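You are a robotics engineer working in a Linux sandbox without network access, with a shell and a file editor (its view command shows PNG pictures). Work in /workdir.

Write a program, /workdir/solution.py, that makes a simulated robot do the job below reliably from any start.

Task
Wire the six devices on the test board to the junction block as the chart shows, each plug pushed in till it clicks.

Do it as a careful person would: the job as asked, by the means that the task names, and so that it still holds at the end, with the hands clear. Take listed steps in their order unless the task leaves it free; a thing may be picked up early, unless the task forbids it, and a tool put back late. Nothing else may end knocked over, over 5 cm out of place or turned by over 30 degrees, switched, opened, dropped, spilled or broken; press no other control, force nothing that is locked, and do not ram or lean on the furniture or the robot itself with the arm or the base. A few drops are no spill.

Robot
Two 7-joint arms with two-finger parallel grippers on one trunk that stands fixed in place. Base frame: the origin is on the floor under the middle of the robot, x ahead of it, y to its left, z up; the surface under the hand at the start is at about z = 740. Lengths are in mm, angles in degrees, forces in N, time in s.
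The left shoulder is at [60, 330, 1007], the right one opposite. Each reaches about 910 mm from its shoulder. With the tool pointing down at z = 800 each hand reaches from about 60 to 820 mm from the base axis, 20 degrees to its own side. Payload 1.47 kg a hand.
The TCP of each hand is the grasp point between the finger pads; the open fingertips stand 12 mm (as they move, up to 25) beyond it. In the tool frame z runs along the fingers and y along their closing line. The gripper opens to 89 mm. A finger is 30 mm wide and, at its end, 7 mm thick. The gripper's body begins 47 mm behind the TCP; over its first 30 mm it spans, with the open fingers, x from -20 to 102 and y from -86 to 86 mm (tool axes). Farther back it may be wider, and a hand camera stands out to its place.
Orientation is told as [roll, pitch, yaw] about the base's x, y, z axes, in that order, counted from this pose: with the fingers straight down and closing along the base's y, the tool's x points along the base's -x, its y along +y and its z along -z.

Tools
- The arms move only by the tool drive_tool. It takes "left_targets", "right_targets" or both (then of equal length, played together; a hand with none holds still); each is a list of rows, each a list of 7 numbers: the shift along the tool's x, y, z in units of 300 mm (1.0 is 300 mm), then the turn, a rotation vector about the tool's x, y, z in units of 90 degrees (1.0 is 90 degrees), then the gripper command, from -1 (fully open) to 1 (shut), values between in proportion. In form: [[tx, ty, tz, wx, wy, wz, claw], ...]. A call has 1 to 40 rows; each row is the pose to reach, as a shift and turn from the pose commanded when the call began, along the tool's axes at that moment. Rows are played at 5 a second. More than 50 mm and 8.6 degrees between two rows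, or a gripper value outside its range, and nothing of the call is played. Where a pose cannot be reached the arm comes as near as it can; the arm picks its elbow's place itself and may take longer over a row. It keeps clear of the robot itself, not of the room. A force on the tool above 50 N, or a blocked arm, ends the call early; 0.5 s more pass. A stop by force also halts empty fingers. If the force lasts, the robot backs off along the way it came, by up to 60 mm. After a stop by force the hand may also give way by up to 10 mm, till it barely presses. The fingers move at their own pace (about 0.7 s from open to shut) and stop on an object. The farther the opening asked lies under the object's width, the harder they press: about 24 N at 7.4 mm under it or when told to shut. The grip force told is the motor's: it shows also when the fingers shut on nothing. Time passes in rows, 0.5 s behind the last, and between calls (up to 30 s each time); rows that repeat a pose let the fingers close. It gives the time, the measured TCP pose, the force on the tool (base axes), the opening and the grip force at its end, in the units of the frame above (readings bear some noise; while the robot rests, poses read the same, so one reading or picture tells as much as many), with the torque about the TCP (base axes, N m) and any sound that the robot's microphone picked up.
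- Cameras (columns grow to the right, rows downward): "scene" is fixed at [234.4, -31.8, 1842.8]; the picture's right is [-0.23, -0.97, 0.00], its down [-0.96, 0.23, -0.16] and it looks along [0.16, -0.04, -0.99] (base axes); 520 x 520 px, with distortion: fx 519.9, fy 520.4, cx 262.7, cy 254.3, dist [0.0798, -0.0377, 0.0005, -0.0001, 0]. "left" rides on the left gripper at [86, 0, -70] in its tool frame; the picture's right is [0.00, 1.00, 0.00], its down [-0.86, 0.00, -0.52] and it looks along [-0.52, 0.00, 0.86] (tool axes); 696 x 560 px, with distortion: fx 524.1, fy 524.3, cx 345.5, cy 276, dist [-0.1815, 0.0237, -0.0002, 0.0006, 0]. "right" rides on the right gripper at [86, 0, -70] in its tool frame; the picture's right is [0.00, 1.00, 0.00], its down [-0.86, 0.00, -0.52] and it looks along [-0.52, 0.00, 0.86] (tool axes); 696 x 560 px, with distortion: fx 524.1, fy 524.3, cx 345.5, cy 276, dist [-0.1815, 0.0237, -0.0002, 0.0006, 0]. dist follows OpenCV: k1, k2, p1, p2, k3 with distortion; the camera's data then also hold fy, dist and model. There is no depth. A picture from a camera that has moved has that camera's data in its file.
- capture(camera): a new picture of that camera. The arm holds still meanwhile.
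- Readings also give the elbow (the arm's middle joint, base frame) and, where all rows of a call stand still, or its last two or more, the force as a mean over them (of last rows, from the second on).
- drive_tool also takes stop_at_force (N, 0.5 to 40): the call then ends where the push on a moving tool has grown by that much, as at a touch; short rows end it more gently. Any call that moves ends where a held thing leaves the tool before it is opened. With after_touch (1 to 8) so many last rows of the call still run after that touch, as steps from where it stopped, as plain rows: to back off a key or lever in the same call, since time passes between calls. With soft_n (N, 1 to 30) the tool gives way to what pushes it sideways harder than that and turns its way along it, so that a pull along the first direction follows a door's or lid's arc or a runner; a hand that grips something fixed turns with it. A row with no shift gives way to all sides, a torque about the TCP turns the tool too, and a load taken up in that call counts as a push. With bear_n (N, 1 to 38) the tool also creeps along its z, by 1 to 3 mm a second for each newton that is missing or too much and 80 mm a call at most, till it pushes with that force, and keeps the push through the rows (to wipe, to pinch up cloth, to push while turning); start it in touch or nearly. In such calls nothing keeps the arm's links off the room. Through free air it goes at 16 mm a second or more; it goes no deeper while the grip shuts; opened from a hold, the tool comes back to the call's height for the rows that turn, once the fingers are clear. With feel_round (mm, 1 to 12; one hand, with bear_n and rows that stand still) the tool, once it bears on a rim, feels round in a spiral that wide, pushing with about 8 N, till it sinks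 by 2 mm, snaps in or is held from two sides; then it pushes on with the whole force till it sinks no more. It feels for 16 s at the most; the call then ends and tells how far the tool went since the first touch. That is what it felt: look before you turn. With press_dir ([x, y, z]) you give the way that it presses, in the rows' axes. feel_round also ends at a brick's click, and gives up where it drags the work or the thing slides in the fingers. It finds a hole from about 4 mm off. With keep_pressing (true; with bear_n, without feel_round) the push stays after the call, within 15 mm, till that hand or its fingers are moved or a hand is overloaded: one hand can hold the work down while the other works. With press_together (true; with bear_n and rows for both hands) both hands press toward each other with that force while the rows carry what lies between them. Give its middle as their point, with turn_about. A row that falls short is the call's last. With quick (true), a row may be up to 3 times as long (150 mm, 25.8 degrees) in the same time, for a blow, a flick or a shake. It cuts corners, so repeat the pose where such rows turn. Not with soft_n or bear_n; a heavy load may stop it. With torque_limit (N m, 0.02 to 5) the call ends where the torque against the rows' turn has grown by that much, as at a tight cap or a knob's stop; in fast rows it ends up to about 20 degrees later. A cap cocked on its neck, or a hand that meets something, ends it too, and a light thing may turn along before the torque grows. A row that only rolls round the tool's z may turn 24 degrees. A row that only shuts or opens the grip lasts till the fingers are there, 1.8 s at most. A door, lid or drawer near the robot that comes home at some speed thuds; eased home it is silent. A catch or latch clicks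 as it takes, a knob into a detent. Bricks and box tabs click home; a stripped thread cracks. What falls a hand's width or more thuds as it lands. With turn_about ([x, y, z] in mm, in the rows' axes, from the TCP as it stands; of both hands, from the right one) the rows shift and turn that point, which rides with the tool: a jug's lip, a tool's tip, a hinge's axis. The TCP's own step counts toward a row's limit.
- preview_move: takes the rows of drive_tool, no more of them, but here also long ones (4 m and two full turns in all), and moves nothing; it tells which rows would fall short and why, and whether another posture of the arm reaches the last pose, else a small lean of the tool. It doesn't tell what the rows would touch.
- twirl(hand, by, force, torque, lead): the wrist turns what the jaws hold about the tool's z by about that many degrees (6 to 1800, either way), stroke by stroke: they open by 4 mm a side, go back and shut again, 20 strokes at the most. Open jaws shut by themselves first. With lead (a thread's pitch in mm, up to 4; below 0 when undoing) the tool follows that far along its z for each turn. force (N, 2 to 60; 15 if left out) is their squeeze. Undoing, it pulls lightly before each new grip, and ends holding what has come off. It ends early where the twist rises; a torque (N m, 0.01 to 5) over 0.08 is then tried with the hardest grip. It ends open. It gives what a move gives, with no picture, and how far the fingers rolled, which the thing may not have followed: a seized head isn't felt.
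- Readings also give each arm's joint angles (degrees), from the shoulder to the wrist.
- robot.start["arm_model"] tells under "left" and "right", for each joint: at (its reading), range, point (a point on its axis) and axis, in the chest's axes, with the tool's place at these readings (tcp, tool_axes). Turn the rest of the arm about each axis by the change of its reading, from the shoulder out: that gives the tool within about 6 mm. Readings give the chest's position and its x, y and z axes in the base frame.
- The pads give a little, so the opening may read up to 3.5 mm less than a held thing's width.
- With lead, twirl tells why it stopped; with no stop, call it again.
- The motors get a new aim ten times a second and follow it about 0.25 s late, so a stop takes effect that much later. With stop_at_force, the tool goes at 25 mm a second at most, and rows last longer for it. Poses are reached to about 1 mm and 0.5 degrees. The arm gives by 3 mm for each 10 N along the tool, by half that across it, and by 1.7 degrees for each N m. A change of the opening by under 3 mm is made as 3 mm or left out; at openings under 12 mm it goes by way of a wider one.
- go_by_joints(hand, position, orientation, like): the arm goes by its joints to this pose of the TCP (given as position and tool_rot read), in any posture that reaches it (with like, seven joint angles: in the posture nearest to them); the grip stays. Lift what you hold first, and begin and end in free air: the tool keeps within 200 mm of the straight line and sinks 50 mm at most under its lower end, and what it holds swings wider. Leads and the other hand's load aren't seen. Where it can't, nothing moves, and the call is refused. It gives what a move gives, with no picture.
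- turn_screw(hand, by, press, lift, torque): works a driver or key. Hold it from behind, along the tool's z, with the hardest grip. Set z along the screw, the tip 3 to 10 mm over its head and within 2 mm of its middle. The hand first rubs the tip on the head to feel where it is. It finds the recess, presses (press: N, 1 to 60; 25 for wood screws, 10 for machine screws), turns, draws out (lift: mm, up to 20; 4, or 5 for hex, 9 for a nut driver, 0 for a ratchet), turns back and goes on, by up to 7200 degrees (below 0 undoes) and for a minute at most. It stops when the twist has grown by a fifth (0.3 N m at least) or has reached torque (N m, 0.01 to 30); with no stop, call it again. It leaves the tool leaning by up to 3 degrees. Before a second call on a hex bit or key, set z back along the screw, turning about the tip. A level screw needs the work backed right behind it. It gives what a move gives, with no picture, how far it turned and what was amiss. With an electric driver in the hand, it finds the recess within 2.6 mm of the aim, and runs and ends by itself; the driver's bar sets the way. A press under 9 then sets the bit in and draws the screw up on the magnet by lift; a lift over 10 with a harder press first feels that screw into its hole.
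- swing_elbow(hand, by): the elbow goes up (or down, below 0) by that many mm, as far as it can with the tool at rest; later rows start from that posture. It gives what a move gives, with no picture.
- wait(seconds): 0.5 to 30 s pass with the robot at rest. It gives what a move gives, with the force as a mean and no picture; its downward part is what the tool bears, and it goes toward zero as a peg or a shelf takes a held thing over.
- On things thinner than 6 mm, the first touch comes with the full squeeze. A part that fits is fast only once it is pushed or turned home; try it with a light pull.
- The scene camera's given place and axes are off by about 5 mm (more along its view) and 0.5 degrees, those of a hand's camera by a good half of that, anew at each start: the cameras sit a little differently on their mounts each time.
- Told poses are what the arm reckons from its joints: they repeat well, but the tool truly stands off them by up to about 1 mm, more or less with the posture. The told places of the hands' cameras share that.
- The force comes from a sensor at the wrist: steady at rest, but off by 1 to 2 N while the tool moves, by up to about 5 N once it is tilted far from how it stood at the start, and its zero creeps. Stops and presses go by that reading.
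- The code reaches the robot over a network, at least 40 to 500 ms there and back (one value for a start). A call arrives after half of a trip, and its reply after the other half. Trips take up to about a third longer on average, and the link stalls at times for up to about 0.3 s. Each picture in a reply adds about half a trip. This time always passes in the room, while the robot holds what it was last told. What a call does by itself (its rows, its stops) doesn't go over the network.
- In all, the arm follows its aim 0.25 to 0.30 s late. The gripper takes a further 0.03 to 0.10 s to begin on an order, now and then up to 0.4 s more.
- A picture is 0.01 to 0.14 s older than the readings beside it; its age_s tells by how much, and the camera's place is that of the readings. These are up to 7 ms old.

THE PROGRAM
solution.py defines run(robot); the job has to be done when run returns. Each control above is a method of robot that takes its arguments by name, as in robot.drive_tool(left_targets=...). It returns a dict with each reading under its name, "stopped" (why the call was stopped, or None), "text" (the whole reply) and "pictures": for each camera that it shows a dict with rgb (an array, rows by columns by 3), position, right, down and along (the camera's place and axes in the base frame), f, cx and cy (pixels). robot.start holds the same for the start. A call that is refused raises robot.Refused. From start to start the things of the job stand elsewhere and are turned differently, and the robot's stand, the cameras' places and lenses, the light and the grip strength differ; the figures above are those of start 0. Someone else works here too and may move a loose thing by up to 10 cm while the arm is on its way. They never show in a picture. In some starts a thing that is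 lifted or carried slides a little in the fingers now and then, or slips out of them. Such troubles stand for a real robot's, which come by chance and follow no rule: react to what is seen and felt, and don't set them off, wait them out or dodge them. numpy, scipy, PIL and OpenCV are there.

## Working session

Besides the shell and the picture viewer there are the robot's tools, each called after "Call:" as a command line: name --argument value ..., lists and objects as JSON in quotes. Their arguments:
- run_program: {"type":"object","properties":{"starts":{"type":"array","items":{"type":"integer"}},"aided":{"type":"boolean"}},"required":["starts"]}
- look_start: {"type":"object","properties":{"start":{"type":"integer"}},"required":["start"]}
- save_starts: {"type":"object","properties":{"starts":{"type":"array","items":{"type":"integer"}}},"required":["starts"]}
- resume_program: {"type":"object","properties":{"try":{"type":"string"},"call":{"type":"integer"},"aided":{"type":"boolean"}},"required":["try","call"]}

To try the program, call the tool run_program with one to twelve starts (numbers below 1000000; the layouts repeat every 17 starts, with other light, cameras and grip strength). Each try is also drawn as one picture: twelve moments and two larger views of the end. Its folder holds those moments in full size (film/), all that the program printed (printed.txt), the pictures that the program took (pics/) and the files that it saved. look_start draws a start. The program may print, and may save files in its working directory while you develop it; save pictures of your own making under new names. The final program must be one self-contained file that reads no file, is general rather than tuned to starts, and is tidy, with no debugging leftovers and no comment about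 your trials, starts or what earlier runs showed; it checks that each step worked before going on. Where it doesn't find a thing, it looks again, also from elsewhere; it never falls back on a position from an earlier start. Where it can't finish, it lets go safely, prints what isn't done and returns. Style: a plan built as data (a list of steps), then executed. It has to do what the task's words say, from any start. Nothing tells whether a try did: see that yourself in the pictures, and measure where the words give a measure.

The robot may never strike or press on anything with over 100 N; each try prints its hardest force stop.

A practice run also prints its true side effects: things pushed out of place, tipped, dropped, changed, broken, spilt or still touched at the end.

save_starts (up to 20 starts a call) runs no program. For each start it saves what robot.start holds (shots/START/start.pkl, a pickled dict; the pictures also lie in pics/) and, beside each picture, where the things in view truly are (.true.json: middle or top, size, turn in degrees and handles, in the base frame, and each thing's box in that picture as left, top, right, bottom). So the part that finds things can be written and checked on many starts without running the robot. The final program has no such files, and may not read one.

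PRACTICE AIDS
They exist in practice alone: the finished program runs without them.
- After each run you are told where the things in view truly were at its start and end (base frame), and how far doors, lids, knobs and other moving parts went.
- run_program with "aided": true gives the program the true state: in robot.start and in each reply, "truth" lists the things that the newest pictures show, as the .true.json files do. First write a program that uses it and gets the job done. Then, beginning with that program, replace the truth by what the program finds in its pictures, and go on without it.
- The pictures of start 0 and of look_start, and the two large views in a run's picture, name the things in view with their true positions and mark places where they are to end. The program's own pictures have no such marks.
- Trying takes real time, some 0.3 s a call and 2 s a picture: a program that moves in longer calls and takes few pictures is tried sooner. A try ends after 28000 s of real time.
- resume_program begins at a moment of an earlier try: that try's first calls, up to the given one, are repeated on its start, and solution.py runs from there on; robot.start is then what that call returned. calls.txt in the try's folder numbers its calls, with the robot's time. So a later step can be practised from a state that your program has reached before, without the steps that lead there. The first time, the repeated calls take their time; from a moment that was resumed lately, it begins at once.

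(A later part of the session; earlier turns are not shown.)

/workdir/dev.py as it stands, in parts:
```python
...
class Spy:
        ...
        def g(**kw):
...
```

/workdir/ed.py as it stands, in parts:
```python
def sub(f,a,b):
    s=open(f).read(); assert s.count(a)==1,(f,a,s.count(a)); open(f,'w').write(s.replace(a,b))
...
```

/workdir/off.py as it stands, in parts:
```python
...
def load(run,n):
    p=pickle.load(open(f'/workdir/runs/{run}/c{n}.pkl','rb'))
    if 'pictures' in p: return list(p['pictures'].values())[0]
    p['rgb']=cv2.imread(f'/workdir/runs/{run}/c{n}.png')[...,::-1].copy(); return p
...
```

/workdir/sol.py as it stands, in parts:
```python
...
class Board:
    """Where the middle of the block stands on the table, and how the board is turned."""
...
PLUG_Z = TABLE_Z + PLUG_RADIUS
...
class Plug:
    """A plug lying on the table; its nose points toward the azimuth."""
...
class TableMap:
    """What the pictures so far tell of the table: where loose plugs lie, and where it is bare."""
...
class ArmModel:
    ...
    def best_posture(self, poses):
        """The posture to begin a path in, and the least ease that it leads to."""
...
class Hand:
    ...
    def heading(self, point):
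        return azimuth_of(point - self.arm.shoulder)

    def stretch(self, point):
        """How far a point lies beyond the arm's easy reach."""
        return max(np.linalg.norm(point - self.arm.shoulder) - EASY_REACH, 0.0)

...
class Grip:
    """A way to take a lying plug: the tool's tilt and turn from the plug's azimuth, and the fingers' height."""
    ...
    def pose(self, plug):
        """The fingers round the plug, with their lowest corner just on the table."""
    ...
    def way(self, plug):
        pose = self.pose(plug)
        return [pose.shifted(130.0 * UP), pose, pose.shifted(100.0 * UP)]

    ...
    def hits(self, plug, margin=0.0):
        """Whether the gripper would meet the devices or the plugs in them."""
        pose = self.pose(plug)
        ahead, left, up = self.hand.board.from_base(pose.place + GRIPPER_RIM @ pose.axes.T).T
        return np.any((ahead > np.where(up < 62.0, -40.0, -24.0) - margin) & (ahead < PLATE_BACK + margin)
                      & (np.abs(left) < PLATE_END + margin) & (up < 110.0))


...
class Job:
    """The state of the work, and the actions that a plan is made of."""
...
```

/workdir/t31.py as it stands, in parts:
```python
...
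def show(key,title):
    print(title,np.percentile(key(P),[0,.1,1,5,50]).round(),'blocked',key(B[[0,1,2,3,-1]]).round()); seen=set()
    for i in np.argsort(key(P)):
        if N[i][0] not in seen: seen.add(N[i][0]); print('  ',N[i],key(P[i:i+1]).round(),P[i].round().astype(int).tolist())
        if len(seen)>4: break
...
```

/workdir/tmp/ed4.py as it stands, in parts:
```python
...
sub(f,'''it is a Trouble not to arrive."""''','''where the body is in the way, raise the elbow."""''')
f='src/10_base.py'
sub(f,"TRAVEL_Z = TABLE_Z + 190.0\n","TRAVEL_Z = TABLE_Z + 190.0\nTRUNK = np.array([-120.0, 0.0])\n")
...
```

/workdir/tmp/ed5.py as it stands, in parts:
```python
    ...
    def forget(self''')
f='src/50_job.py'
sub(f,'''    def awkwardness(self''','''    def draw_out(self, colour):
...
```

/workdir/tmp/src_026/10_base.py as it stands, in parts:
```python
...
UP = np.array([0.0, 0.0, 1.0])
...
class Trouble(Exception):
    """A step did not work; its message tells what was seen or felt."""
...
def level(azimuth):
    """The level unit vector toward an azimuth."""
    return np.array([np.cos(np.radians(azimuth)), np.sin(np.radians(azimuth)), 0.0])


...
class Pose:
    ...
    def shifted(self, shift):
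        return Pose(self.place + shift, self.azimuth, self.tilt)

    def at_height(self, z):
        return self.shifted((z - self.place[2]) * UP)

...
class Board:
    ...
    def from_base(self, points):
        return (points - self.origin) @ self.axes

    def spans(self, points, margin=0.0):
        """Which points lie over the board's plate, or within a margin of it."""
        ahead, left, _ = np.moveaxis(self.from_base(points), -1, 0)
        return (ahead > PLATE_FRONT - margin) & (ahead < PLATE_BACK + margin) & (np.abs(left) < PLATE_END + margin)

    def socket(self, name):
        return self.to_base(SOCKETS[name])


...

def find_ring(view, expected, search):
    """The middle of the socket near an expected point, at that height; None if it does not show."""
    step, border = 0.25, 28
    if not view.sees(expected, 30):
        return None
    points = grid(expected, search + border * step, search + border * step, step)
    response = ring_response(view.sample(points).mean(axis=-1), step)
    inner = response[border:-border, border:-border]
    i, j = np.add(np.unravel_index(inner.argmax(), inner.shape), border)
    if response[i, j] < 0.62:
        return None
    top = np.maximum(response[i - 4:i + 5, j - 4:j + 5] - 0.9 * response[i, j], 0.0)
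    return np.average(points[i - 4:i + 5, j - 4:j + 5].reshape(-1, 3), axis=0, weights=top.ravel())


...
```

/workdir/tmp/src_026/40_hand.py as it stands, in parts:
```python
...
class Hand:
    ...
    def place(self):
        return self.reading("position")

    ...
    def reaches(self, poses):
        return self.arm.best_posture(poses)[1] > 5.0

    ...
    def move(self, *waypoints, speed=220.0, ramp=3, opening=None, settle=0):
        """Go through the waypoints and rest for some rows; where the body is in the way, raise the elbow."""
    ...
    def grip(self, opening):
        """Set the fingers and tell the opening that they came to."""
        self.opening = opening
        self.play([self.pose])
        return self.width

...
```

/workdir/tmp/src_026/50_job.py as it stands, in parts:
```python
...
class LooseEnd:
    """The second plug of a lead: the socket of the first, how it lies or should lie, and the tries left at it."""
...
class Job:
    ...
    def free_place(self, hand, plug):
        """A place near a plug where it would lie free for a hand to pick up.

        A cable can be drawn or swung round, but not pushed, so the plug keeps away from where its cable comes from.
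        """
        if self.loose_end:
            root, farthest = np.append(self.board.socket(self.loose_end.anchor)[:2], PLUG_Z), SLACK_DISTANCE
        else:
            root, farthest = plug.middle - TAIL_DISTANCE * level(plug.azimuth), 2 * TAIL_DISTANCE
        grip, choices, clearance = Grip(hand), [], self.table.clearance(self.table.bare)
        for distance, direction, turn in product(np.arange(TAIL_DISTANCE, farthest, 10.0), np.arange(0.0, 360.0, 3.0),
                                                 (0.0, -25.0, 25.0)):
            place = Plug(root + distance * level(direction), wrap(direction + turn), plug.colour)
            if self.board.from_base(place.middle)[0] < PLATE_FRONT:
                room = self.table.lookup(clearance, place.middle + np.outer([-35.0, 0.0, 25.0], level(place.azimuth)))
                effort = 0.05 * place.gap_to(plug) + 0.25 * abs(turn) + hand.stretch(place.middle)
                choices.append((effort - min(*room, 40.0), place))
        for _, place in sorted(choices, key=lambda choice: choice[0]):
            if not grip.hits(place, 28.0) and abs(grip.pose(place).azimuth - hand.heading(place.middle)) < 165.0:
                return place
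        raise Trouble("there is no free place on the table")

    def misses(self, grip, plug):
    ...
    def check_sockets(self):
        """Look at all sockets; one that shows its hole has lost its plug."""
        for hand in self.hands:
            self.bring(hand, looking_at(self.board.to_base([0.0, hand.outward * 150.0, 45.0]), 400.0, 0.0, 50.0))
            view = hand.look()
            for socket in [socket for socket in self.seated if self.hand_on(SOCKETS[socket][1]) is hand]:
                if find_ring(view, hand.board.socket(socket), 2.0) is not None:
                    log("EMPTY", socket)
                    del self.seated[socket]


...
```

```bash
cd /workdir && cat src/25_map.py src/40_hand.py
```

```text
class TableMap:
    """What the pictures so far tell of the table: where loose plugs lie, and where it is bare."""
    STEP = 2.0

    def __init__(self, board):
        self.board = board
        self.points = grid(np.array([board.origin[0] - 100.0, board.origin[1], TABLE_Z + 2.0]), 320, 760, self.STEP)
        self.bare, self.yellow = np.zeros((2, *self.points.shape[:2]), bool)
        self.plugs = []

    def update(self, view):
        """Take in a view, and tell the plugs that it shows."""
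        table, shown = TableView(view), view.shows(self.points)
        if not shown.any():
            return []
        self.bare[shown] = table.covered(self.points)[shown] < 0.45
        self.yellow[shown] = view.sample(self.points, table.yellow)[shown] > 0.3
        low, high = self.points[shown].min(axis=0), self.points[shown].max(axis=0)
        found = table.plugs(self.board, (low + high) / 2, *(high - low)[:2] / 2)
        unseen = [plug for plug in self.plugs if not view.shows(grid(plug.middle, 35, 35, 35)).all()
                  and not any(plug.overlaps(other) for other in found)]
        self.plugs = unseen + found
        return found

    def lookup(self, values, points, order=1):
        """The values of an array over the map at some points; zero off the map."""
        places = np.moveaxis((points - self.points[0, 0])[..., :2] / self.STEP, -1, 0)
        return ndimage.map_coordinates(values, places, output=float, order=order)

    def bare_without(self, plug):
        """Where the table will be bare once a plug's lead is lifted, as far as that lead can be told from others."""
        wide = ndimage.binary_dilation(ndimage.binary_opening(~self.bare, np.ones((17, 17))), iterations=2)
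        leads, _ = ndimage.label(ndimage.binary_dilation(~self.bare & ~wide), np.ones((3, 3)))
        own, *others = (self.lookup(leads, one.middle[None], 0)[0] for one in (plug, *self.plugs))
        return self.bare | (leads == own) if own > 0 and others.count(own) <= 2 else self.bare

    def bulky(self):
        """Where things lie that are thicker than a cable."""
        return ndimage.binary_dilation(ndimage.binary_opening(~self.bare, np.ones((5, 5))), None, 5, ~self.bare)

    def clearance(self, bare):
        """How far each point of the map is from the nearest one that is not bare."""
        return ndimage.distance_transform_edt(bare) * self.STEP

    def crowding(self, plug, part, taken):
        """The share of the fingers' room on both sides of a plug's part that is taken."""
        along, across = level(plug.azimuth), level(plug.azimuth + 90.0)
        strips = [grid(plug.middle + part.along * along + side * (part.opening + FINGER_THICKNESS) / 2 * across,
                       FINGER_HALF_WIDTH + 3.0, 4.0, 2.0, along, across) for side in (-1.0, 1.0)]
        return self.lookup(taken, np.array(strips)).mean()

    def cable_stretches(self, colour):
        """Straight stretches of cable with room for the fingers, told like plugs; those far from the board first."""
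        ahead = self.board.from_base(self.points)[..., 0]
        coloured = ndimage.binary_dilation(self.yellow, iterations=2) == (colour == "yellow")
        cable, taken = np.float32(~self.bare & coloured), np.float32(~self.bare)
        offsets, stretches = grid(np.zeros(3), 32, 32, self.STEP), []
        for azimuth in np.arange(0.0, 180.0, 10.0):
            along, across = np.abs(offsets @ level(azimuth)), np.abs(offsets @ level(azimuth + 90.0))
            line, sides = (along < 20.0) & (across < 1.5), (along < 20.0) & (across > 7.0) & (across < 22.0)
            score = cv2.filter2D(cable, -1, line / line.sum()) - 5.0 * cv2.filter2D(taken, -1, sides / sides.sum())
            for i, j in np.argwhere((score > 0.8) & (ahead < PLATE_FRONT - 30.0)):
                middle = np.append(self.points[i, j, :2], PLUG_Z)
                stretches.append(Plug(middle, azimuth, colour, score[i, j] - ahead[i, j] / 500))
        return distinct(stretches)

    def forget(self, plug):
        """Take a plug's lead off the map, as it is lifted."""
        self.bare = self.bare_without(plug)
        self.plugs = [other for other in self.plugs if not other.overlaps(plug)]


# ---------------------------------------------------------------- the arms

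# How far from its shoulder a hand picks things up with ease.
EASY_REACH = 680.0


class ArmModel:
    """An arm's kinematics, to foresee its postures and choose those that keep clear of the joints' ends."""

    def __init__(self, model, chest):
        self.rest = np.radians(model["at"])
        self.limits = np.radians(model["range"]).T
        self.points = np.array(model["point"]) + chest
        self.axes = np.array([unit(axis) for axis in model["axis"]])
        self.tcp = np.array(model["tcp"]) + chest
        self.tool = Rotation.from_matrix(np.transpose(model["tool_axes"])).as_matrix()
        self.shoulder = self.points[0]

    def forward(self, joints):
        """The joints' places and axes, the TCP and the tool's axes."""
        turns = Rotation.from_rotvec(self.axes * (joints - self.rest)[:, None]).as_matrix()
        turn, shift, points, axes = np.eye(3), np.zeros(3), [], []
        for point, axis, own_turn in zip(self.points, self.axes, turns):
            points.append(turn @ point + shift)
            axes.append(turn @ axis)
            shift = shift + turn @ (point - own_turn @ point)
            turn = turn @ own_turn
        return np.array(points), np.array(axes), turn @ self.tcp + shift, turn @ self.tool

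    def step(self, joints, aim, wish=np.zeros(7)):
        """The least change of the joints that takes the tool toward an aim, apart from a wished change."""
        points, axes, tcp, tool = self.forward(joints)
        jacobian = np.hstack([np.cross(axes, tcp - points) / 1000, axes]).T
        miss = np.append((aim.place - tcp) / 1000, Rotation.from_matrix(aim.axes @ tool.T).as_rotvec())
        change = jacobian.T @ np.linalg.solve(jacobian @ jacobian.T + 1e-4 * np.eye(6), miss - jacobian @ wish)
        return np.clip(joints + change + wish, *self.limits)

    def ease(self, joints, aim):
        """About how many degrees are left till a joint's end or a stretched arm, or till the table or the trunk."""
        points, _, tcp, _ = self.forward(joints)
        elbow, wrist = points[3], points[5]
        return min(np.degrees(np.min(np.abs(joints - self.limits))), 40.0 - 5.0 * np.linalg.norm(aim.place - tcp),
                   (elbow[2] - TABLE_Z - 200.0) / 4.0, (wrist[2] - TABLE_Z - 80.0) / 3.0,
                   (np.linalg.norm(elbow[:2] - TRUNK) - 100.0) / 5.0, np.degrees(joints[3]) - 38.0)

    def ease_along(self, joints, poses):
        """The least ease on a path; the arm follows it with the least change of its joints."""
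        least = self.ease(joints, poses[0])
        for start, end in zip(poses, poses[1:]):
            for share in np.linspace(0.0, 1.0, 2 + int(start.rows_to(end, 200.0)))[1:]:
                aim = start.toward(end, share)
                joints = self.step(self.step(joints, aim), aim)
                least = min(least, self.ease(joints, aim))
                if least <= 0.0:
                    return least
        return least

    def posture(self, pose, swivel):
        """Joint angles for a pose, with the wrist unwound and the elbow swivelled outward by an angle."""
        joints = np.radians([0.0, 40.0, 0.0, 90.0, 0.0, 50.0, 0.0])
        first = Pose(self.forward(joints)[2], 0.0, 0.0)
        for share in np.clip(np.linspace(-0.3, 1.2, 32), 0.0, 1.0):
            wish = 0.4 * (np.radians(swivel) - joints[2]) * np.eye(7)[2]
            joints = self.step(joints, first.toward(pose, share), wish)
        return self.step(joints, pose)

    def best_posture(self, poses):
        """The posture to begin a path in, and the least ease that it leads to."""
        best, most = None, -np.inf
        for swivel in (0.0, 45.0, -30.0, 70.0, 90.0, 110.0, 130.0):
            joints = self.posture(poses[0], swivel)
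            ease = min(self.ease_along(joints, poses), 20.0)
            if ease > most + 2.0:
                best, most = joints, ease
            if most >= 18.0:
                break
        return best, most


class Hand:
    """One arm with its gripper and camera."""

    def __init__(self, robot, side):
        self.robot, self.side = robot, side
        self.outward = 1.0 if side == "left" else -1.0
        self.arm = ArmModel(robot.start["arm_model"][side], np.array(robot.start["chest position"]))
        self.reply = robot.start
        self.mount_error = np.zeros(6)
        self.board = None
        self.opening = FULL_OPENING
        self.sounds = ""
        self.rest = Pose(np.array([380.0, self.outward * 540.0, TABLE_Z + 330.0]), self.outward * 20.0, CAMERA_LEAN)
        self.pose = Pose(self.place, 0.0, 0.0)
        self.resume_from_readings()

    def reading(self, name):
        return np.array(self.reply[f"{self.side}_{name}"])

    @property
    def place(self):
        return self.reading("position")

    @property
    def force(self):
        return self.reading("ft_force")

    @property
    def width(self):
        return float(self.reading("width"))

    @property
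    def holds(self):
        return self.opening == 0.0 and self.width > 1.5

    @property
    def axes(self):
        return Rotation.from_euler("xyz", self.reading("tool_rot"), degrees=True).as_matrix() @ FINGERS_DOWN

    def resume_from_readings(self):
        """Take the measured pose as the commanded one, as the robot does after a stop."""
        axes = self.aimed_axes = self.axes
        azimuth = self.pose.azimuth + wrap(azimuth_of(axes[:, 1]) + 90.0 - self.pose.azimuth)
        self.pose = Pose(self.place, azimuth, np.degrees(np.arctan2(axes[2, 0], -axes[2, 2])))

    def heading(self, point):
        return azimuth_of(point - self.arm.shoulder)

    def stretch(self, point):
        """How far a point lies beyond the arm's easy reach."""
        return max(np.linalg.norm(point - self.arm.shoulder) - EASY_REACH, 0.0)

    def reaches(self, poses):
        return self.arm.best_posture(poses)[1] > 5.0

    def play(self, poses, **options):
        """Play poses as rows; True if all of them were played."""
        claw = 1.0 - 2.0 * self.opening / FULL_OPENING
        for first in range(0, len(poses), 40):
            part, back = poses[first:first + 40], self.aimed_axes.T
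            rows = [[*(back @ (pose.place - self.pose.place) / 300.0),
                     *(Rotation.from_matrix(back @ pose.axes).as_rotvec(degrees=True) / 90.0), claw]
                    for pose in part]
            try:
                self.reply = self.robot.drive_tool(**{f"{self.side}_targets": np.array(rows).tolist()}, **options)
            except self.robot.Refused as refusal:
                raise Trouble(f"a move of the {self.side} hand was refused ({refusal})") from refusal
            self.pose, self.aimed_axes = part[-1], part[-1].axes
            self.sounds += "".join(line for line in self.reply["text"].splitlines() if line.startswith("heard"))
            if self.reply["stopped"] or "out of reach" in self.reply["text"]:
                self.resume_from_readings()
                return False
        return True

    def path(self, waypoints, speed, ramp=3):
        """Rows through the waypoints at no more than this speed (mm/s), which builds up over some rows."""
        corners = [self.pose, *waypoints]
        lengths = [max(start.rows_to(end, speed), 1e-3) for start, end in zip(corners, waypoints)]
        ends = np.cumsum([0.0, *lengths])
        count = int(np.ceil(ends[-1] + ramp - 1.0)) if ends[-1] > 0.5 else 1
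        pace = np.minimum(np.minimum(np.arange(1, count + 1), np.arange(count, 0, -1)), ramp)
        rows = []
        for along in np.cumsum(pace) / pace.sum() * ends[-1]:
            leg = min(np.searchsorted(ends, along) - 1, len(lengths) - 1)
            rows.append(corners[leg].toward(corners[leg + 1], (along - ends[leg]) / lengths[leg]))
        return rows

    def move(self, *waypoints, speed=220.0, ramp=3, opening=None, settle=0):
        """Go through the waypoints and rest for some rows; where the body is in the way, raise the elbow."""
        if opening is not None:
            self.opening = opening
        for lift in (100.0, None):
            if self.play(self.path(waypoints, speed, ramp) + [waypoints[-1]] * settle):
                return
            if not lift or "robot's body" not in self.reply["text"]:
                raise Trouble(f"the {self.side} hand did not arrive ({self.reply['stopped'] or 'out of reach'})")
            with suppress(self.robot.Refused):
                self.reply = self.robot.swing_elbow(hand=self.side, by=lift)

    def touch(self, goal, force=3.0):
        """Creep toward the goal; True if something is met on the way."""
        return not self.play(self.path([goal], 11.0, 1), stop_at_force=force)

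    def grip(self, opening):
        """Set the fingers and tell the opening that they came to."""
        self.opening = opening
        self.play([self.pose])
        return self.width

    def swing(self, pose, joints):
        """Go through free air by the joints; False if the arm finds no way."""
        orientation = Rotation.from_matrix(pose.axes @ FINGERS_DOWN.T).as_euler("xyz", degrees=True)
        try:
            self.reply = self.robot.go_by_joints(hand=self.side, position=pose.place.tolist(),
                                                 orientation=orientation.tolist(), like=np.degrees(joints).tolist())
        except self.robot.Refused:
            return False
        self.pose = pose
        self.resume_from_readings()
        return True

    def swing_to(self, pose, *ahead):
        """Go to a pose, into a posture that suits the poses ahead; if need be, by way of a plain pose."""
        joints, _ = self.arm.best_posture([pose, *ahead])
        if not self.swing(pose, joints):
            plain = Pose(np.array([420.0, self.outward * 330.0, TABLE_Z + 330.0]), 0.0, 0.0)
            self.swing(plain, self.arm.posture(plain, 0.0))
            if not self.swing(pose, joints):
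                self.move(pose)

    def prepare(self, *ahead):
        """Change the posture where the present one would not do for the poses ahead."""
        path = [self.pose, *ahead]
        ease = self.arm.ease_along(np.radians(self.reading("joint angles")), path)
        if ease < 12.0:
            joints, most = self.arm.best_posture(path)
            if most > ease + 3.0:
                self.swing(self.pose, joints)

    def rise(self):
        if self.place[2] < TRAVEL_Z - 10.0:
            self.move(self.pose.at_height(TRAVEL_Z))

    @property
    def parked(self):
        return np.linalg.norm(self.place - self.rest.place) < 20.0

    def park(self):
        if not self.parked:
            self.rise()
            self.swing_to(self.rest)

    def picture(self):
        return self.robot.capture(camera=self.side)["pictures"][self.side]

    def look(self):
        return View(self.picture(), self.mount_error, self.width)
```

```bash
cd /workdir && cat src/45_ways.py; cat t39.py; cat dev.py
```

```text
# ---------------------------------------------------------------- grips and ways

# The fingers take a plug at a slant, with the camera on the side of its cable. Raising the
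# fingers by a right angle then stands the plug on its nose, and the wrist stays clear of the table.
PICK_TILT, PLUG_IN_TILT, CARRY_TILT = -20.0, 70.0, 50.0
NOSE_IN_TOOL = np.array([-26.9, 0.0, 33.1])
RELEASE_OPENING = 22.0
SEAT_DEPTH = 10.0
# At this height a lead's second plug hangs clear of the table, so far ahead of the TCP.
HANGING_Z, HANGING_AHEAD = TABLE_Z + 460.0, 70.0
# How far from its shoulder a hand can let a lead hang.
HANGING_REACH = 600.0
# It is lowered onto the table at one distance from the socket, and drawn to the other.
LANDING_DISTANCE, TAIL_DISTANCE = 280.0, 235.0
# How far from its socket the free plug of a lead can be taken without a pull.
SLACK_DISTANCE = 290.0
# Speeding up over one period of the hanging lead keeps it from swinging.
SWING_ROWS = 6
# The lower rim of the camera and of the gripper's body, in the tool's axes.
GRIPPER_RIM = np.array([(x, y, -47.0) for x, half in ((102.0, 25.0), (60.0, 25.0), (20.0, 60.0), (-20.0, 60.0))
                        for y in (-half, 0.0, half)])


@dataclass
class Grip:
    """A way to take a lying plug: the tool's tilt and turn from the plug's azimuth, and the fingers' height."""
    hand: Hand
    part: Part = BODY
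    tilt: float = PICK_TILT
    turn: float = 180.0
    height: float = 0.6

    def pose(self, plug):
        """The fingers round the plug, with their lowest corner just on the table."""
        heading = self.hand.heading(plug.middle)
        azimuth = heading + wrap(plug.azimuth + self.turn - heading)
        sine, cosine = np.sin(np.radians(abs(self.tilt))), np.cos(np.radians(self.tilt))
        to_axis = FINGER_REACH - (PLUG_RADIUS - FINGER_HALF_WIDTH * sine) / cosine
        spot = plug.middle + self.part.along * level(plug.azimuth)
        return Pose(spot - to_axis * tool_axes(azimuth, self.tilt)[:, 2], azimuth, self.tilt)

    def way(self, plug):
        pose = self.pose(plug)
        return [pose.shifted(130.0 * UP), pose, pose.shifted(100.0 * UP)]

    def close_look(self, plug):
        heading = self.hand.heading(plug.middle)
        azimuth = heading + np.clip(self.pose(plug).azimuth - heading, -130.0, 130.0)
        return looking_at(plug.middle, 280.0, azimuth, 20.0)

    def hits(self, plug, margin=0.0):
        """Whether the gripper would meet the devices or the plugs in them."""
        pose = self.pose(plug)
        ahead, left, up = self.hand.board.from_base(pose.place + GRIPPER_RIM @ pose.axes.T).T
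        return np.any((ahead > np.where(up < 62.0, -40.0, -24.0) - margin) & (ahead < PLATE_BACK + margin)
                      & (np.abs(left) < PLATE_END + margin) & (up < 110.0))


@dataclass
class Hold:
    """How a plug sits in the fingers: its shift toward the wrist and along the tool's y, and its pitch."""
    inward: float = 0.0
    aside: float = 0.0
    pitch: float = 0.0

    @property
    def tilt(self):
        """The tool's tilt that stands the plug upright."""
        return PLUG_IN_TILT - self.pitch

    @property
    def axes(self):
        """In the tool's axes: toward the wrist, aside, and toward the plug's nose."""
        return tool_axes(0.0, self.tilt).T * [-1.0, -1.0, -1.0]

    @property
    def nose(self):
        pivot = NOSE_IN_TOOL - 32.0 * Hold().axes[:, 2]
        return pivot + self.axes @ [self.inward, self.aside, 32.0]

    def nose_of(self, hand):
        """Where the plug's nose is, by the hand's measured pose."""
        return hand.place + hand.axes @ self.nose

    def nose_at(self, place, azimuth, lean=0.0):
        """The pose that has the plug's nose at a place, and the plug upright but for a lean."""
        return Pose(place - tool_axes(azimuth, self.tilt - lean) @ self.nose, azimuth, self.tilt - lean)


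def see_hold(hand, view):
    """Measure how the plug sits in the fingers, by the rims round it."""
    light = np.log(cv2.GaussianBlur(view.rgb.astype(np.float32).mean(axis=-1), (0, 0), 0.8) + 10.0)
    along, radius, in_view, *lighter = PLUG_RIMS.T[..., None]
    angles = np.radians(in_view * np.linspace(-1.0, 1.0, 7))
    shifts = grid(np.zeros(3), 6.0, 2.4, 0.2)[:, ::2].reshape(-1, 1, 3)
    holds, scores = [Hold(pitch=pitch) for pitch in np.arange(-18.0, 18.1, 0.5)], []
    for hold in holds:
        sides = []
        for size in (radius - 0.35, radius + 0.35):
            rims = np.dstack(np.broadcast_arrays(size * np.cos(angles), size * np.sin(angles),
                                                 along - PLUG_HALF_LENGTH))
            points = hold.nose + (rims.reshape(-1, 3) + shifts) @ hold.axes.T
            sides.append(view.sample(hand.place + points @ hand.axes.T, light))
        edges = np.tanh((sides[1] - sides[0]) / 0.15).reshape(-1, *angles.shape)
        scores.append(np.maximum(edges * lighter[0], edges * lighter[1]).mean(axis=(1, 2))
                      - 0.003 * abs(hold.pitch) - 0.004 * np.linalg.norm(shifts[:, 0], axis=1))
    i, j = np.unravel_index(np.argmax(scores), np.shape(scores))
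    log("HOLD", np.array([*shifts[j, 0, :2], holds[i].pitch]), round(float(-scores[i][j]), 2))
    if scores[i][j] < 0.42:
        raise Trouble("the plug has moved in the fingers")
    return Hold(*shifts[j, 0, :2], holds[i].pitch)


def way_in(hand, socket):
    """Poses of approach, hover, seat and retreat; the tool is turned outward to ease the wrist."""
    azimuth = hand.board.yaw + hand.outward * (20.0 if socket in PORTS else 30.0)
    mouth, hold = hand.board.socket(socket), Hold()
    seat = hold.nose_at(mouth - SEAT_DEPTH * UP, azimuth)
    back = seat.shifted(-28.0 * seat.axes[:, 2])
    away = Pose(back.place + 140.0 * UP - 50.0 * level(azimuth), azimuth, CARRY_TILT - 10.0)
    return [hold.nose_at(mouth + 100.0 * UP, azimuth, PLUG_IN_TILT - CARRY_TILT),
            hold.nose_at(mouth + 42.0 * UP, azimuth), seat, back, away]


def hanging_over(spot, azimuth):
    return Pose(spot - HANGING_AHEAD * level(azimuth), azimuth, CARRY_TILT).at_height(HANGING_Z)


def way_up(hand, place):
    """The pose that lifts a lead from a place till it hangs free, clear of the board and within reach."""
    ahead, left, _ = hand.board.from_base(place)
    spot = hand.board.to_base([np.clip(ahead, -190.0, -130.0), left, 0.0])
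    x, y, _ = hand.arm.shoulder
    leeway = np.sqrt(max(HANGING_REACH ** 2 - (spot[0] - x) ** 2, 0.0))
    spot[1] = np.clip(spot[1], y - leeway, y + leeway)
    return replace(hanging_over(spot, hand.heading(spot) + hand.outward * 30.0), tilt=CAMERA_LEAN)


def way_along(grip, plug, left):
    """Poses that let a hanging lead down and trail it toward the hand's side, and how its held part then lies."""
    start, end = (grip.hand.board.to_base([-180.0, left + grip.hand.outward * outward, PLUG_RADIUS])
                  for outward in (-30.0, 300.0))
    place = replace(plug, middle=end)
    return [replace(grip.pose(place), place=start).at_height(HANGING_Z), grip.way(place)[0]], place


@dataclass
class Lay:
    """How a link is begun: which hand takes a plug to which socket, and which way the tail is laid from there."""
    hand: Hand
    colour: str
    socket: str
    direction: float

    def on_table(self, distance, turn=0.0):
        foot = np.append(self.hand.board.socket(self.socket)[:2], PLUG_Z)
        return foot + distance * level(self.direction + self.hand.outward * turn)

    @property
    def tail(self):
        """How the second plug comes to lie; the bend of its cable turns it a little."""
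        return Plug(self.on_table(TAIL_DISTANCE, -5.0), self.direction + self.hand.outward * 19.0, self.colour)

    def way_down(self):
        """Poses that land the hanging plug and then draw it toward the socket, so that the cable stays straight."""
        approach = way_in(self.hand, self.socket)[0]
        over = hanging_over(self.on_table(LANDING_DISTANCE), approach.azimuth)
        return [over, *(over.toward(approach, share).at_height(TABLE_Z + height)
                        for share, height in ((0.0, 425.0), (0.08, 395.0), (0.15, 340.0))), approach]

    def way_from(self, place):
        return [way_up(self.hand, place), *self.way_down(), *way_in(self.hand, self.socket)[1:]]


# ---------------------------------------------------------------- handling a plug

# The steps of pushing a plug home: the force, and how far the hand leans ahead to free a plug that sticks.
PUSHES = ((7.0, 0.0), (12.0, 0.0), (16.0, 0.0), (19.0, 0.0), (20.5, 0.0), (20.5, 1.5), (20.5, -1.5),
          (21.0, 3.0), (21.0, -3.0), (24.0, 0.0), (27.0, 0.0), (30.0, 0.0))
# The tries at a socket: how far ahead of it the nose comes down, to shove aside a cable that lies across it,
# and where the plug is aimed, ahead and to the left of the socket as seen.
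AIMS = ((0.0, 0.0, 0.0), (12.0, 0.0, 0.0), (-12.0, 0.0, 0.0), (12.0, -1.7, 0.0), (-12.0, 1.7, 0.0),
        (12.0, 0.0, 1.7), (-12.0, 0.0, -1.7))


def shut_on(hand, part):
    if not part.width - 3.5 < hand.grip(0.0) < BODY.width + 2.6:
        hand.grip(part.opening)
        raise Trouble("the fingers did not close on a plug")


def take(grip, plug, lift):
    """Feel for the table beside a plug, shut the fingers and lift it."""
    hand, pose = grip.hand, grip.pose(plug)
    hand.move(grip.way(plug)[0], pose.shifted(22.0 * UP), opening=grip.part.opening)
    if not hand.touch(pose.shifted(-4.0 * UP)) or hand.place[2] > pose.place[2] + grip.height + 2.0:
        raise Trouble("the fingers did not come down on the table")
    hand.play([hand.pose.at_height(max(hand.pose.place[2] + 0.6, pose.place[2] + grip.height - 1.0))])
    shut_on(hand, grip.part)
    hand.move(pose.shifted(lift * UP))


def set_down(grip, plug):
    """Lay the held plug on the table like the given one, and let go."""
    hand, pose = grip.hand, grip.pose(plug)
    hand.move(pose.at_height(hand.place[2]), pose.shifted(25.0 * UP), speed=150.0)
    hand.touch(pose.shifted(-4.0 * UP))
    hand.play([hand.pose.shifted(1.0 * UP)])
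    hand.grip(grip.part.opening)
    hand.rise()


def push_home(hand, hold, mouth):
    """Push the held plug into the socket under it; True if it clicks.

    The arm gives way along the tool's x and in its tilt, so the push is built up against both, in steps.
    Each step also yields to the sideways force, and keeps the fingers over the socket.
    """
    azimuth = hand.pose.azimuth
    ahead, aside, stiff = level(azimuth), level(azimuth + 90.0), tool_axes(azimuth, hold.tilt)[:, 0]

    def press(push, lean):
        force = hand.force - free
        aim[:] += (np.clip(0.7 * ((mouth - hold.nose_of(hand)) @ ahead + lean), -4.0, 4.0) * ahead
                   + np.clip(0.3 * (force @ aside), -2.0, 2.0) * aside
                   + np.clip(0.8 * (force[2] - push), -5.0, 20.0) * stiff)
        hand.play([hold.nose_at(aim, azimuth, 0.08 * push)] * 3)

    aim = mouth + 5.0 * UP
    for _ in range(4):
        hand.move(hold.nose_at(aim, azimuth), speed=60.0, settle=2)
        miss = (mouth - hold.nose_of(hand)) * [1.0, 1.0, 0.0]
        if np.linalg.norm(miss) < 0.45:
            break
        aim += 0.8 * miss
    free, hand.sounds = hand.force, ""
    aim -= 8.0 * UP
    hand.move(hold.nose_at(aim, azimuth), speed=15.0)
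    depths = []
    for push, lean in PUSHES:
        press(push, lean)
        depths.append(mouth[2] - hold.nose_of(hand)[2])
        log("PUSH", push, lean, (np.array([ahead, aside, UP]) @ (hold.nose_of(hand) - mouth)).round(1), (np.array([ahead, aside, UP]) @ (hand.force - free)).round(1))
        on_the_rim = len(depths) == 3 and depths[2] < max(depths[0] + 1.0, 2.0)
        if "snap" in hand.sounds or on_the_rim or depths[-1] > SEAT_DEPTH + 1.5:
            break
    press(4.0, 0.0)
    return "snap" in hand.sounds


def plug_in(hand, socket):
    """Bring the held plug over a socket, aim it by sight and push it home."""
    approach, hover, seat, back, away = way_in(hand, socket)
    hand.move(approach, speed=150.0)
    hand.prepare(hover, seat, back, away)
    for shove, ahead, left in AIMS:
        hand.move(hover, speed=120.0, settle=2)
        view = hand.look()
        hold, ring = see_hold(hand, view), find_ring(view, hand.board.socket(socket), 3.0)
        log("RING", socket, None if ring is None else (ring - hand.board.socket(socket)).round(1))
        mouth = hand.board.socket(socket) if ring is None else ring
        if shove:
            hand.move(*(hold.nose_at(mouth + hand.board.axes @ [share * shove, 0.0, height], hover.azimuth)
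                        for share, height in ((1.0, 25.0), (1.0, 2.5), (-0.5, 2.5))), speed=25.0)
        if push_home(hand, hold, mouth + hand.board.axes @ [ahead, left, 0.0]):
            return
        slid = hold.nose_of(hand)[2] < mouth[2] - SEAT_DEPTH
        hand.move(hand.pose.shifted(22.0 * UP), speed=40.0)
        if slid:
            break
    raise Trouble(f"the plug did not click into the {socket}")


def back_off(hand, socket):
    """Let go of the plug in a socket, and draw the fingers away from it."""
    *_, seat, back, away = way_in(hand, socket)
    hand.grip(RELEASE_OPENING)
    hand.move(hand.pose.shifted(back.place - seat.place), away, speed=150.0)


def unplug(hand, socket):
    """Take the plug in a socket and draw it out; the hand begins at the end of its way in."""
    approach, hover, seat, back, _ = way_in(hand, socket)
    hand.move(back, speed=120.0, opening=RELEASE_OPENING + 2.0, settle=2)
    if hand.touch(seat, 12.0) and np.linalg.norm(hand.place - seat.place) > 5.0:
        hand.move(back, speed=60.0)
        raise Trouble(f"the fingers do not get round the plug in the {socket}")
    shut_on(hand, BODY)
    hand.move(seat.shifted(12.0 * seat.axes[:, 0]), hover, speed=25.0)
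    hand.move(approach)
from off import *; from sol import *
class R: start=pickle.load(open('shots/4/start.pkl','rb'))
job=Job(R); b=Board(np.array([617.7,50.9,738.7]),0); job.board=b; job.table=TableMap(b); job.table.bare[:]=True
for h in job.hands: h.board=b
L=job.hands[0]; plug=Plug(np.array([514,-245,PLUG_Z]),-125,'grey'); job.loose_end=LooseEnd('port 4',plug)
place=job.free_place(L,plug); print(place, np.degrees(L.arm.limits).round())
for h,part,tilt,turn in product(job.hands,(BODY,),(0.,20.),(180.,0.)):
    g=Grip(h,part,tilt,turn,5); way=g.way(plug)+g.way(place); j,e=h.arm.best_posture(way); pts,_,tcp,_=h.arm.forward(j)
    print(h.side,tilt,turn,g.hits(plug),round(way[0].azimuth),round(way[-1].azimuth),round(e,1),np.degrees(j).round(),'miss',(tcp-way[0].place).round(1),'wrist',np.linalg.norm(pts[5]-pts[0]).round())


# ---- dev instrumentation
np.set_printoptions(suppress=True,precision=1,linewidth=200)
import pickle,sys,time
T0=time.time(); CAP=1600
LOG=open('log.txt','w')
def log(*a): print(*a,file=LOG,flush=True)
class Spy:
    def __init__(s,r): s.r=r; s.start=r.start; s.Refused=r.Refused; s.n=0; s.truth=r.start.get('truth'); s.pics=[]; s.last=r.start
    def __getattr__(s,name):
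        f=getattr(s.r,name)
        def g(**kw):
            s.n+=1
            if s.last['t']>CAP and not(name=='capture' and kw['camera']=='scene'): raise RuntimeError('time cap')
            fr=sys._getframe(1); who=[]
            while fr and len(who)<3:
                if fr.f_code.co_name not in('play','move','picture','look','<listcomp>','<genexpr>','<lambda>'): who.append(fr.f_code.co_name)
                fr=fr.f_back
            who='<'.join(who[:2])
            try: r=f(**kw)
            except s.Refused as e: log(s.n,who,name,'REFUSED',e); raise
            if name=='capture':
                pic=r['pictures'][kw['camera']]
                cv2.imwrite(f'c{s.n}.png',pic['rgb'][...,::-1])
                pickle.dump(dict({k:v for k,v in pic.items() if k!='rgb'},truth=r.get('truth',s.truth),who=who,cam=kw['camera'],reading={k:v for k,v in s.last.items() if k not in('pictures','truth')}),open(f'c{s.n}.pkl','wb'))
                log(s.n,who,'capture',kw['camera'])
                if 'lay_tail' in who:
                    v=View(pic)
                    for t in r.get('truth',[]):
                        q=(np.array(t['centre'])-v.place)@v.axes
                        if 'plug' in t['name'] and t['centre'][2]>755 and q[2]>200 and np.abs(q[:2]).max()<90: log('HANG',q,t['centre'])
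                return r
            if name=='preview_move': log(s.n,who,'preview',r['text']); return r
            s.last=r
            if 'truth' in r: s.truth=r['truth']
            extra=[l[:150] for l in r['text'].split('\n') if not l.startswith(('t:','left_','right_','chest','left joints','right joints'))]
            for h in('left','right'):
                if kw.get('hand')==h or h+'_targets' in kw:
                    log(s.n,who,h[0].upper(),f"t{r['t']:.0f}/{time.time()-T0:.0f}",np.array(r[h+'_position']),np.round(r[h+'_tool_rot']).astype(int),'F',np.array(r[h+'_ft_force']),'w',r[h+'_width'],'j',np.round(r[h+'_joint angles']).astype(int),extra or '')
            if name=='wait': log(s.n,who,'wait',r['left_ft_force'],r['right_ft_force'],extra or '')
            return r
        return g
_run=run
def run(robot): _run(Spy(robot))
```

```bash
cd /workdir && export OMP_NUM_THREADS=1 && cat > t48.py <<'E'
from off import *; from sol import *
import time
class R: start=pickle.load(open('shots/4/start.pkl','rb'))
job=Job(R); b=Board(np.array([619,-50,740.]),0); job.board=b; job.table=TableMap(b); job.table.bare[:]=True
for h in job.hands: h.board=b
L=job.hands[0]
for x,y in ((440,-160),(395,-180),(420,-100),(400,-50)):
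  for az in (60,90,105,120,140,170,-150,-120):
    p=Plug(np.array([x,y,PLUG_Z]),az,'grey'); g=Grip(L); t=time.time()
    print((x,y),az,g.hits(p),round(g.pose(p).azimuth),round(L.heading(p.middle)),round(L.arm.best_posture(g.way(p))[1],1),round(L.stretch(p.middle)),round(time.time()-t,2))
E
python3 t48.py; ls runs | tail -4; ls runs/026* | head -20
```

```text
(440, -160) 60 False -120 -52 20.0 0 0.01
(440, -160) 90 False -90 -52 1.4 0 0.07
(440, -160) 105 False -75 -52 -22.6 0 0.05
(440, -160) 120 False -60 -52 -25.4 0 0.05
(440, -160) 140 False -40 -52 -14.0 0 0.04
(440, -160) 170 False -10 -52 6.4 0 0.06
(440, -160) -150 False 30 -52 20.0 0 0.01
(440, -160) -120 False 60 -52 20.0 0 0.01
(395, -180) 60 False -120 -57 20.0 0 0.01
(395, -180) 90 False -90 -57 7.0 0 0.06
(395, -180) 105 False -75 -57 -7.2 0 0.06
(395, -180) 120 False -60 -57 -11.4 0 0.07
(395, -180) 140 False -40 -57 -9.4 0 0.05
(395, -180) 170 False -10 -57 17.5 0 0.07
(395, -180) -150 False 30 -57 20.0 0 0.01
(395, -180) -120 False 60 -57 20.0 0 0.01
(420, -100) 60 False -120 -50 20.0 0 0.01
(420, -100) 90 False -90 -50 20.0 0 0.01
(420, -100) 105 False -75 -50 20.0 0 0.01
(420, -100) 120 False -60 -50 20.0 0 0.01
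(420, -100) 140 False -40 -50 20.0 0 0.01
(420, -100) 170 False -10 -50 20.0 0 0.01
(420, -100) -150 False 30 -50 20.0 0 0.01
(420, -100) -120 False 60 -50 20.0 0 0.01
(400, -50) 60 False -120 -48 20.0 0 0.01
(400, -50) 90 False -90 -48 20.0 0 0.01
(400, -50) 105 False -75 -48 20.0 0 0.01
(400, -50) 120 False -60 -48 20.0 0 0.01
(400, -50) 140 False -40 -48 20.0 0 0.01
(400, -50) 170 False -10 -48 20.0 0 0.01
(400, -50) -150 False 30 -48 20.0 0 0.01
(400, -50) -120 False 60 -48 20.0 0 0.01
026_start67
026_start68
026_start69
027_start40
runs/026_start60:
calib.pk
calls.txt
film
film.png
pics
printed.txt
solution.py

runs/026_start61:
calib.pk
calls.txt
film
film.png
pics
printed.txt
solution.py

runs/026_start62:
calib.pk
```

```bash
cd /workdir && export OMP_NUM_THREADS=1 && cat > k8.py <<'E'
from ed import *
B,H,W,J='src/10_base.py','src/40_hand.py','src/45_ways.py','src/50_job.py'
sub(B,'''def find_ring(view, expected, search):
    """The middle of the socket near an expected point, at that height; None if it does not show."""''',
'''def find_ring(view, expected, search, least_response=0.62):
    """The middle of the socket near an expected point, at that height; None if it does not show."""''')
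sub(B,"if response[i, j] < 0.62:","if response[i, j] < least_response:")
sub(J,"if find_ring(view, hand.board.socket(socket), 2.0) is not None:","if find_ring(view, hand.board.socket(socket), 2.0, least_response=0.8) is not None:")
sub(J,'one that shows its hole has lost its plug','one that plainly shows its hole has lost its plug')
sub(H,'''    def reaches(self, poses):
        return self.arm.best_posture(poses)[1] > 5.0''','''    def reaches(self, poses, least_ease=5.0):
        return self.arm.best_posture(poses)[1] > least_ease''')
sub(J,'''        for _, place in sorted(choices, key=lambda choice: choice[0]):
            if not grip.hits(place, 28.0) and abs(grip.pose(place).azimuth - hand.heading(place.middle)) < 165.0:
                return place
        raise Trouble("there is no free place on the table")
''','''        places = [place for _, place in sorted(choices, key=lambda choice: choice[0])
                  if not grip.hits(place, 28.0) and abs(grip.pose(place).azimuth - hand.heading(place.middle)) < 165.0]
        if not places:
            raise Trouble("there is no free place on the table")
        return next((place for place in places if hand.reaches(grip.way(place), least_ease=14.0)), places[0])
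''')
sub(W,'''    """Lay the held plug on the table like the given one, and let go."""
    hand, pose = grip.hand, grip.pose(plug)
    hand.move(pose.at_height(hand.place[2]), pose.shifted(25.0 * UP), speed=150.0)
''','''    """Carry the held plug round the board, lay it on the table like the given one, and let go."""
    hand, pose = grip.hand, grip.pose(plug)
    way = [pose.at_height(hand.place[2]), pose.shifted(25.0 * UP)]
    if hand.board.spans(np.linspace(hand.place, pose.place, 30), 25.0).any():
        too_far = max(hand.board.from_base(hand.place)[0] + 125.0, 0.0)
        way.insert(0, hand.pose.shifted(-too_far * level(hand.board.yaw)))
    hand.move(*way, speed=150.0)
''')
E
python3 k8.py && ./mk.sh final && awk 'length>120' solution.py; cat > t49.py <<'E'
from off import *; from sol import *
import time
class R: start=pickle.load(open('shots/4/start.pkl','rb'))
job=Job(R); b=Board(np.array([619,-50,740.]),0); job.board=b; job.table=TableMap(b); job.table.bare[:]=True
for h in job.hands: h.board=b
for h in job.hands:
 for anchor in (None,'port 4','emergency stop','signal lamp'):
  for x,y,az in ((440,-160,105),(395,-180,120),(440,-400,120),(440,400,-120)):
    p=Plug(np.array([x,y,PLUG_Z]),az,'grey'); job.loose_end=anchor and LooseEnd(anchor,p); g=Grip(h); t=time.time()
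    q=job.free_place(h,p)
    print(h.side,anchor,(x,y,az),q.middle[:2].round(),round(q.azimuth),round(h.arm.best_posture(g.way(q))[1],1),round(time.time()-t,2))
E
python3 t49.py
```

```text
left None (440, -160, 105) [ 432. -131.] 105 14.8 1.63
left None (395, -180, 120) [ 380. -154.] 120 17.7 1.7
left None (440, -400, 120) [ 346. -189.] 142 14.2 5.51
left None (440, 400, -120) [440. 400.] -120 20.0 0.81
left port 4 (440, -160, 105) [ 410. -174.] -153 20.0 0.2
left port 4 (395, -180, 120) [ 392. -183.] -153 20.0 0.2
left port 4 (440, -400, 120) [ 372. -210.] -150 20.0 0.2
left port 4 (440, 400, -120) [451. 164.] 126 20.0 0.19
left emergency stop (440, -160, 105) [456.   1.] -123 20.0 0.19
left emergency stop (395, -180, 120) [456.   1.] -123 20.0 0.19
left emergency stop (440, -400, 120) [456.   1.] -123 20.0 0.19
left emergency stop (440, 400, -120) [436. 397.] 138 20.0 0.2
left signal lamp (440, -160, 105) [ 420. -128.] 132 16.0 1.04
left signal lamp (395, -180, 120) [ 399. -149.] 138 14.6 1.08
left signal lamp (440, -400, 120) [ 399. -149.] 138 14.6 1.85
left signal lamp (440, 400, -120) [ 456. -101.] 123 15.2 0.32
right None (440, -160, 105) [ 440. -160.] 105 20.0 0.94
right None (395, -180, 120) [ 395. -180.] 120 20.0 0.92
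right None (440, -400, 120) [ 440. -400.] 120 20.0 0.87
right None (440, 400, -120) [346. 189.] -142 14.2 5.63
right port 4 (440, -160, 105) [ 410. -174.] -153 20.0 0.17
right port 4 (395, -180, 120) [ 392. -183.] -153 20.0 0.18
right port 4 (440, -400, 120) [ 451. -298.] -126 20.0 0.18
right port 4 (440, 400, -120) [440. 154.] 129 20.0 0.18
right emergency stop (440, -160, 105) [456.   1.] -123 20.0 0.21
right emergency stop (395, -180, 120) [456.   1.] -123 20.0 0.24
right emergency stop (440, -400, 120) [456.   1.] -123 20.0 0.25
right emergency stop (440, 400, -120) [346. 226.] -177 18.9 0.23
right signal lamp (440, -160, 105) [ 447. -158.] 132 20.0 0.19
right signal lamp (395, -180, 120) [ 397. -184.] 144 20.0 0.26
right signal lamp (440, -400, 120) [ 388. -413.] -162 20.0 0.23
right signal lamp (440, 400, -120) [ 456. -101.] 123 20.0 0.19
```

```bash
cd /workdir && cp solution.py tmp/final_028.py && cp -r src tmp/src_028 && grep -n "log(" solution.py; wc -l solution.py
```

```text
196:    slope_x, slope_y = np.gradient(ndimage.gaussian_filter(np.log(grey + 10.0), 0.4 / step), step)
330:        self.light = np.log(light).astype(np.float32)
930:    light = np.log(cv2.GaussianBlur(view.rgb.astype(np.float32).mean(axis=-1), (0, 0), 0.8) + 10.0)
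1558 solution.py
```

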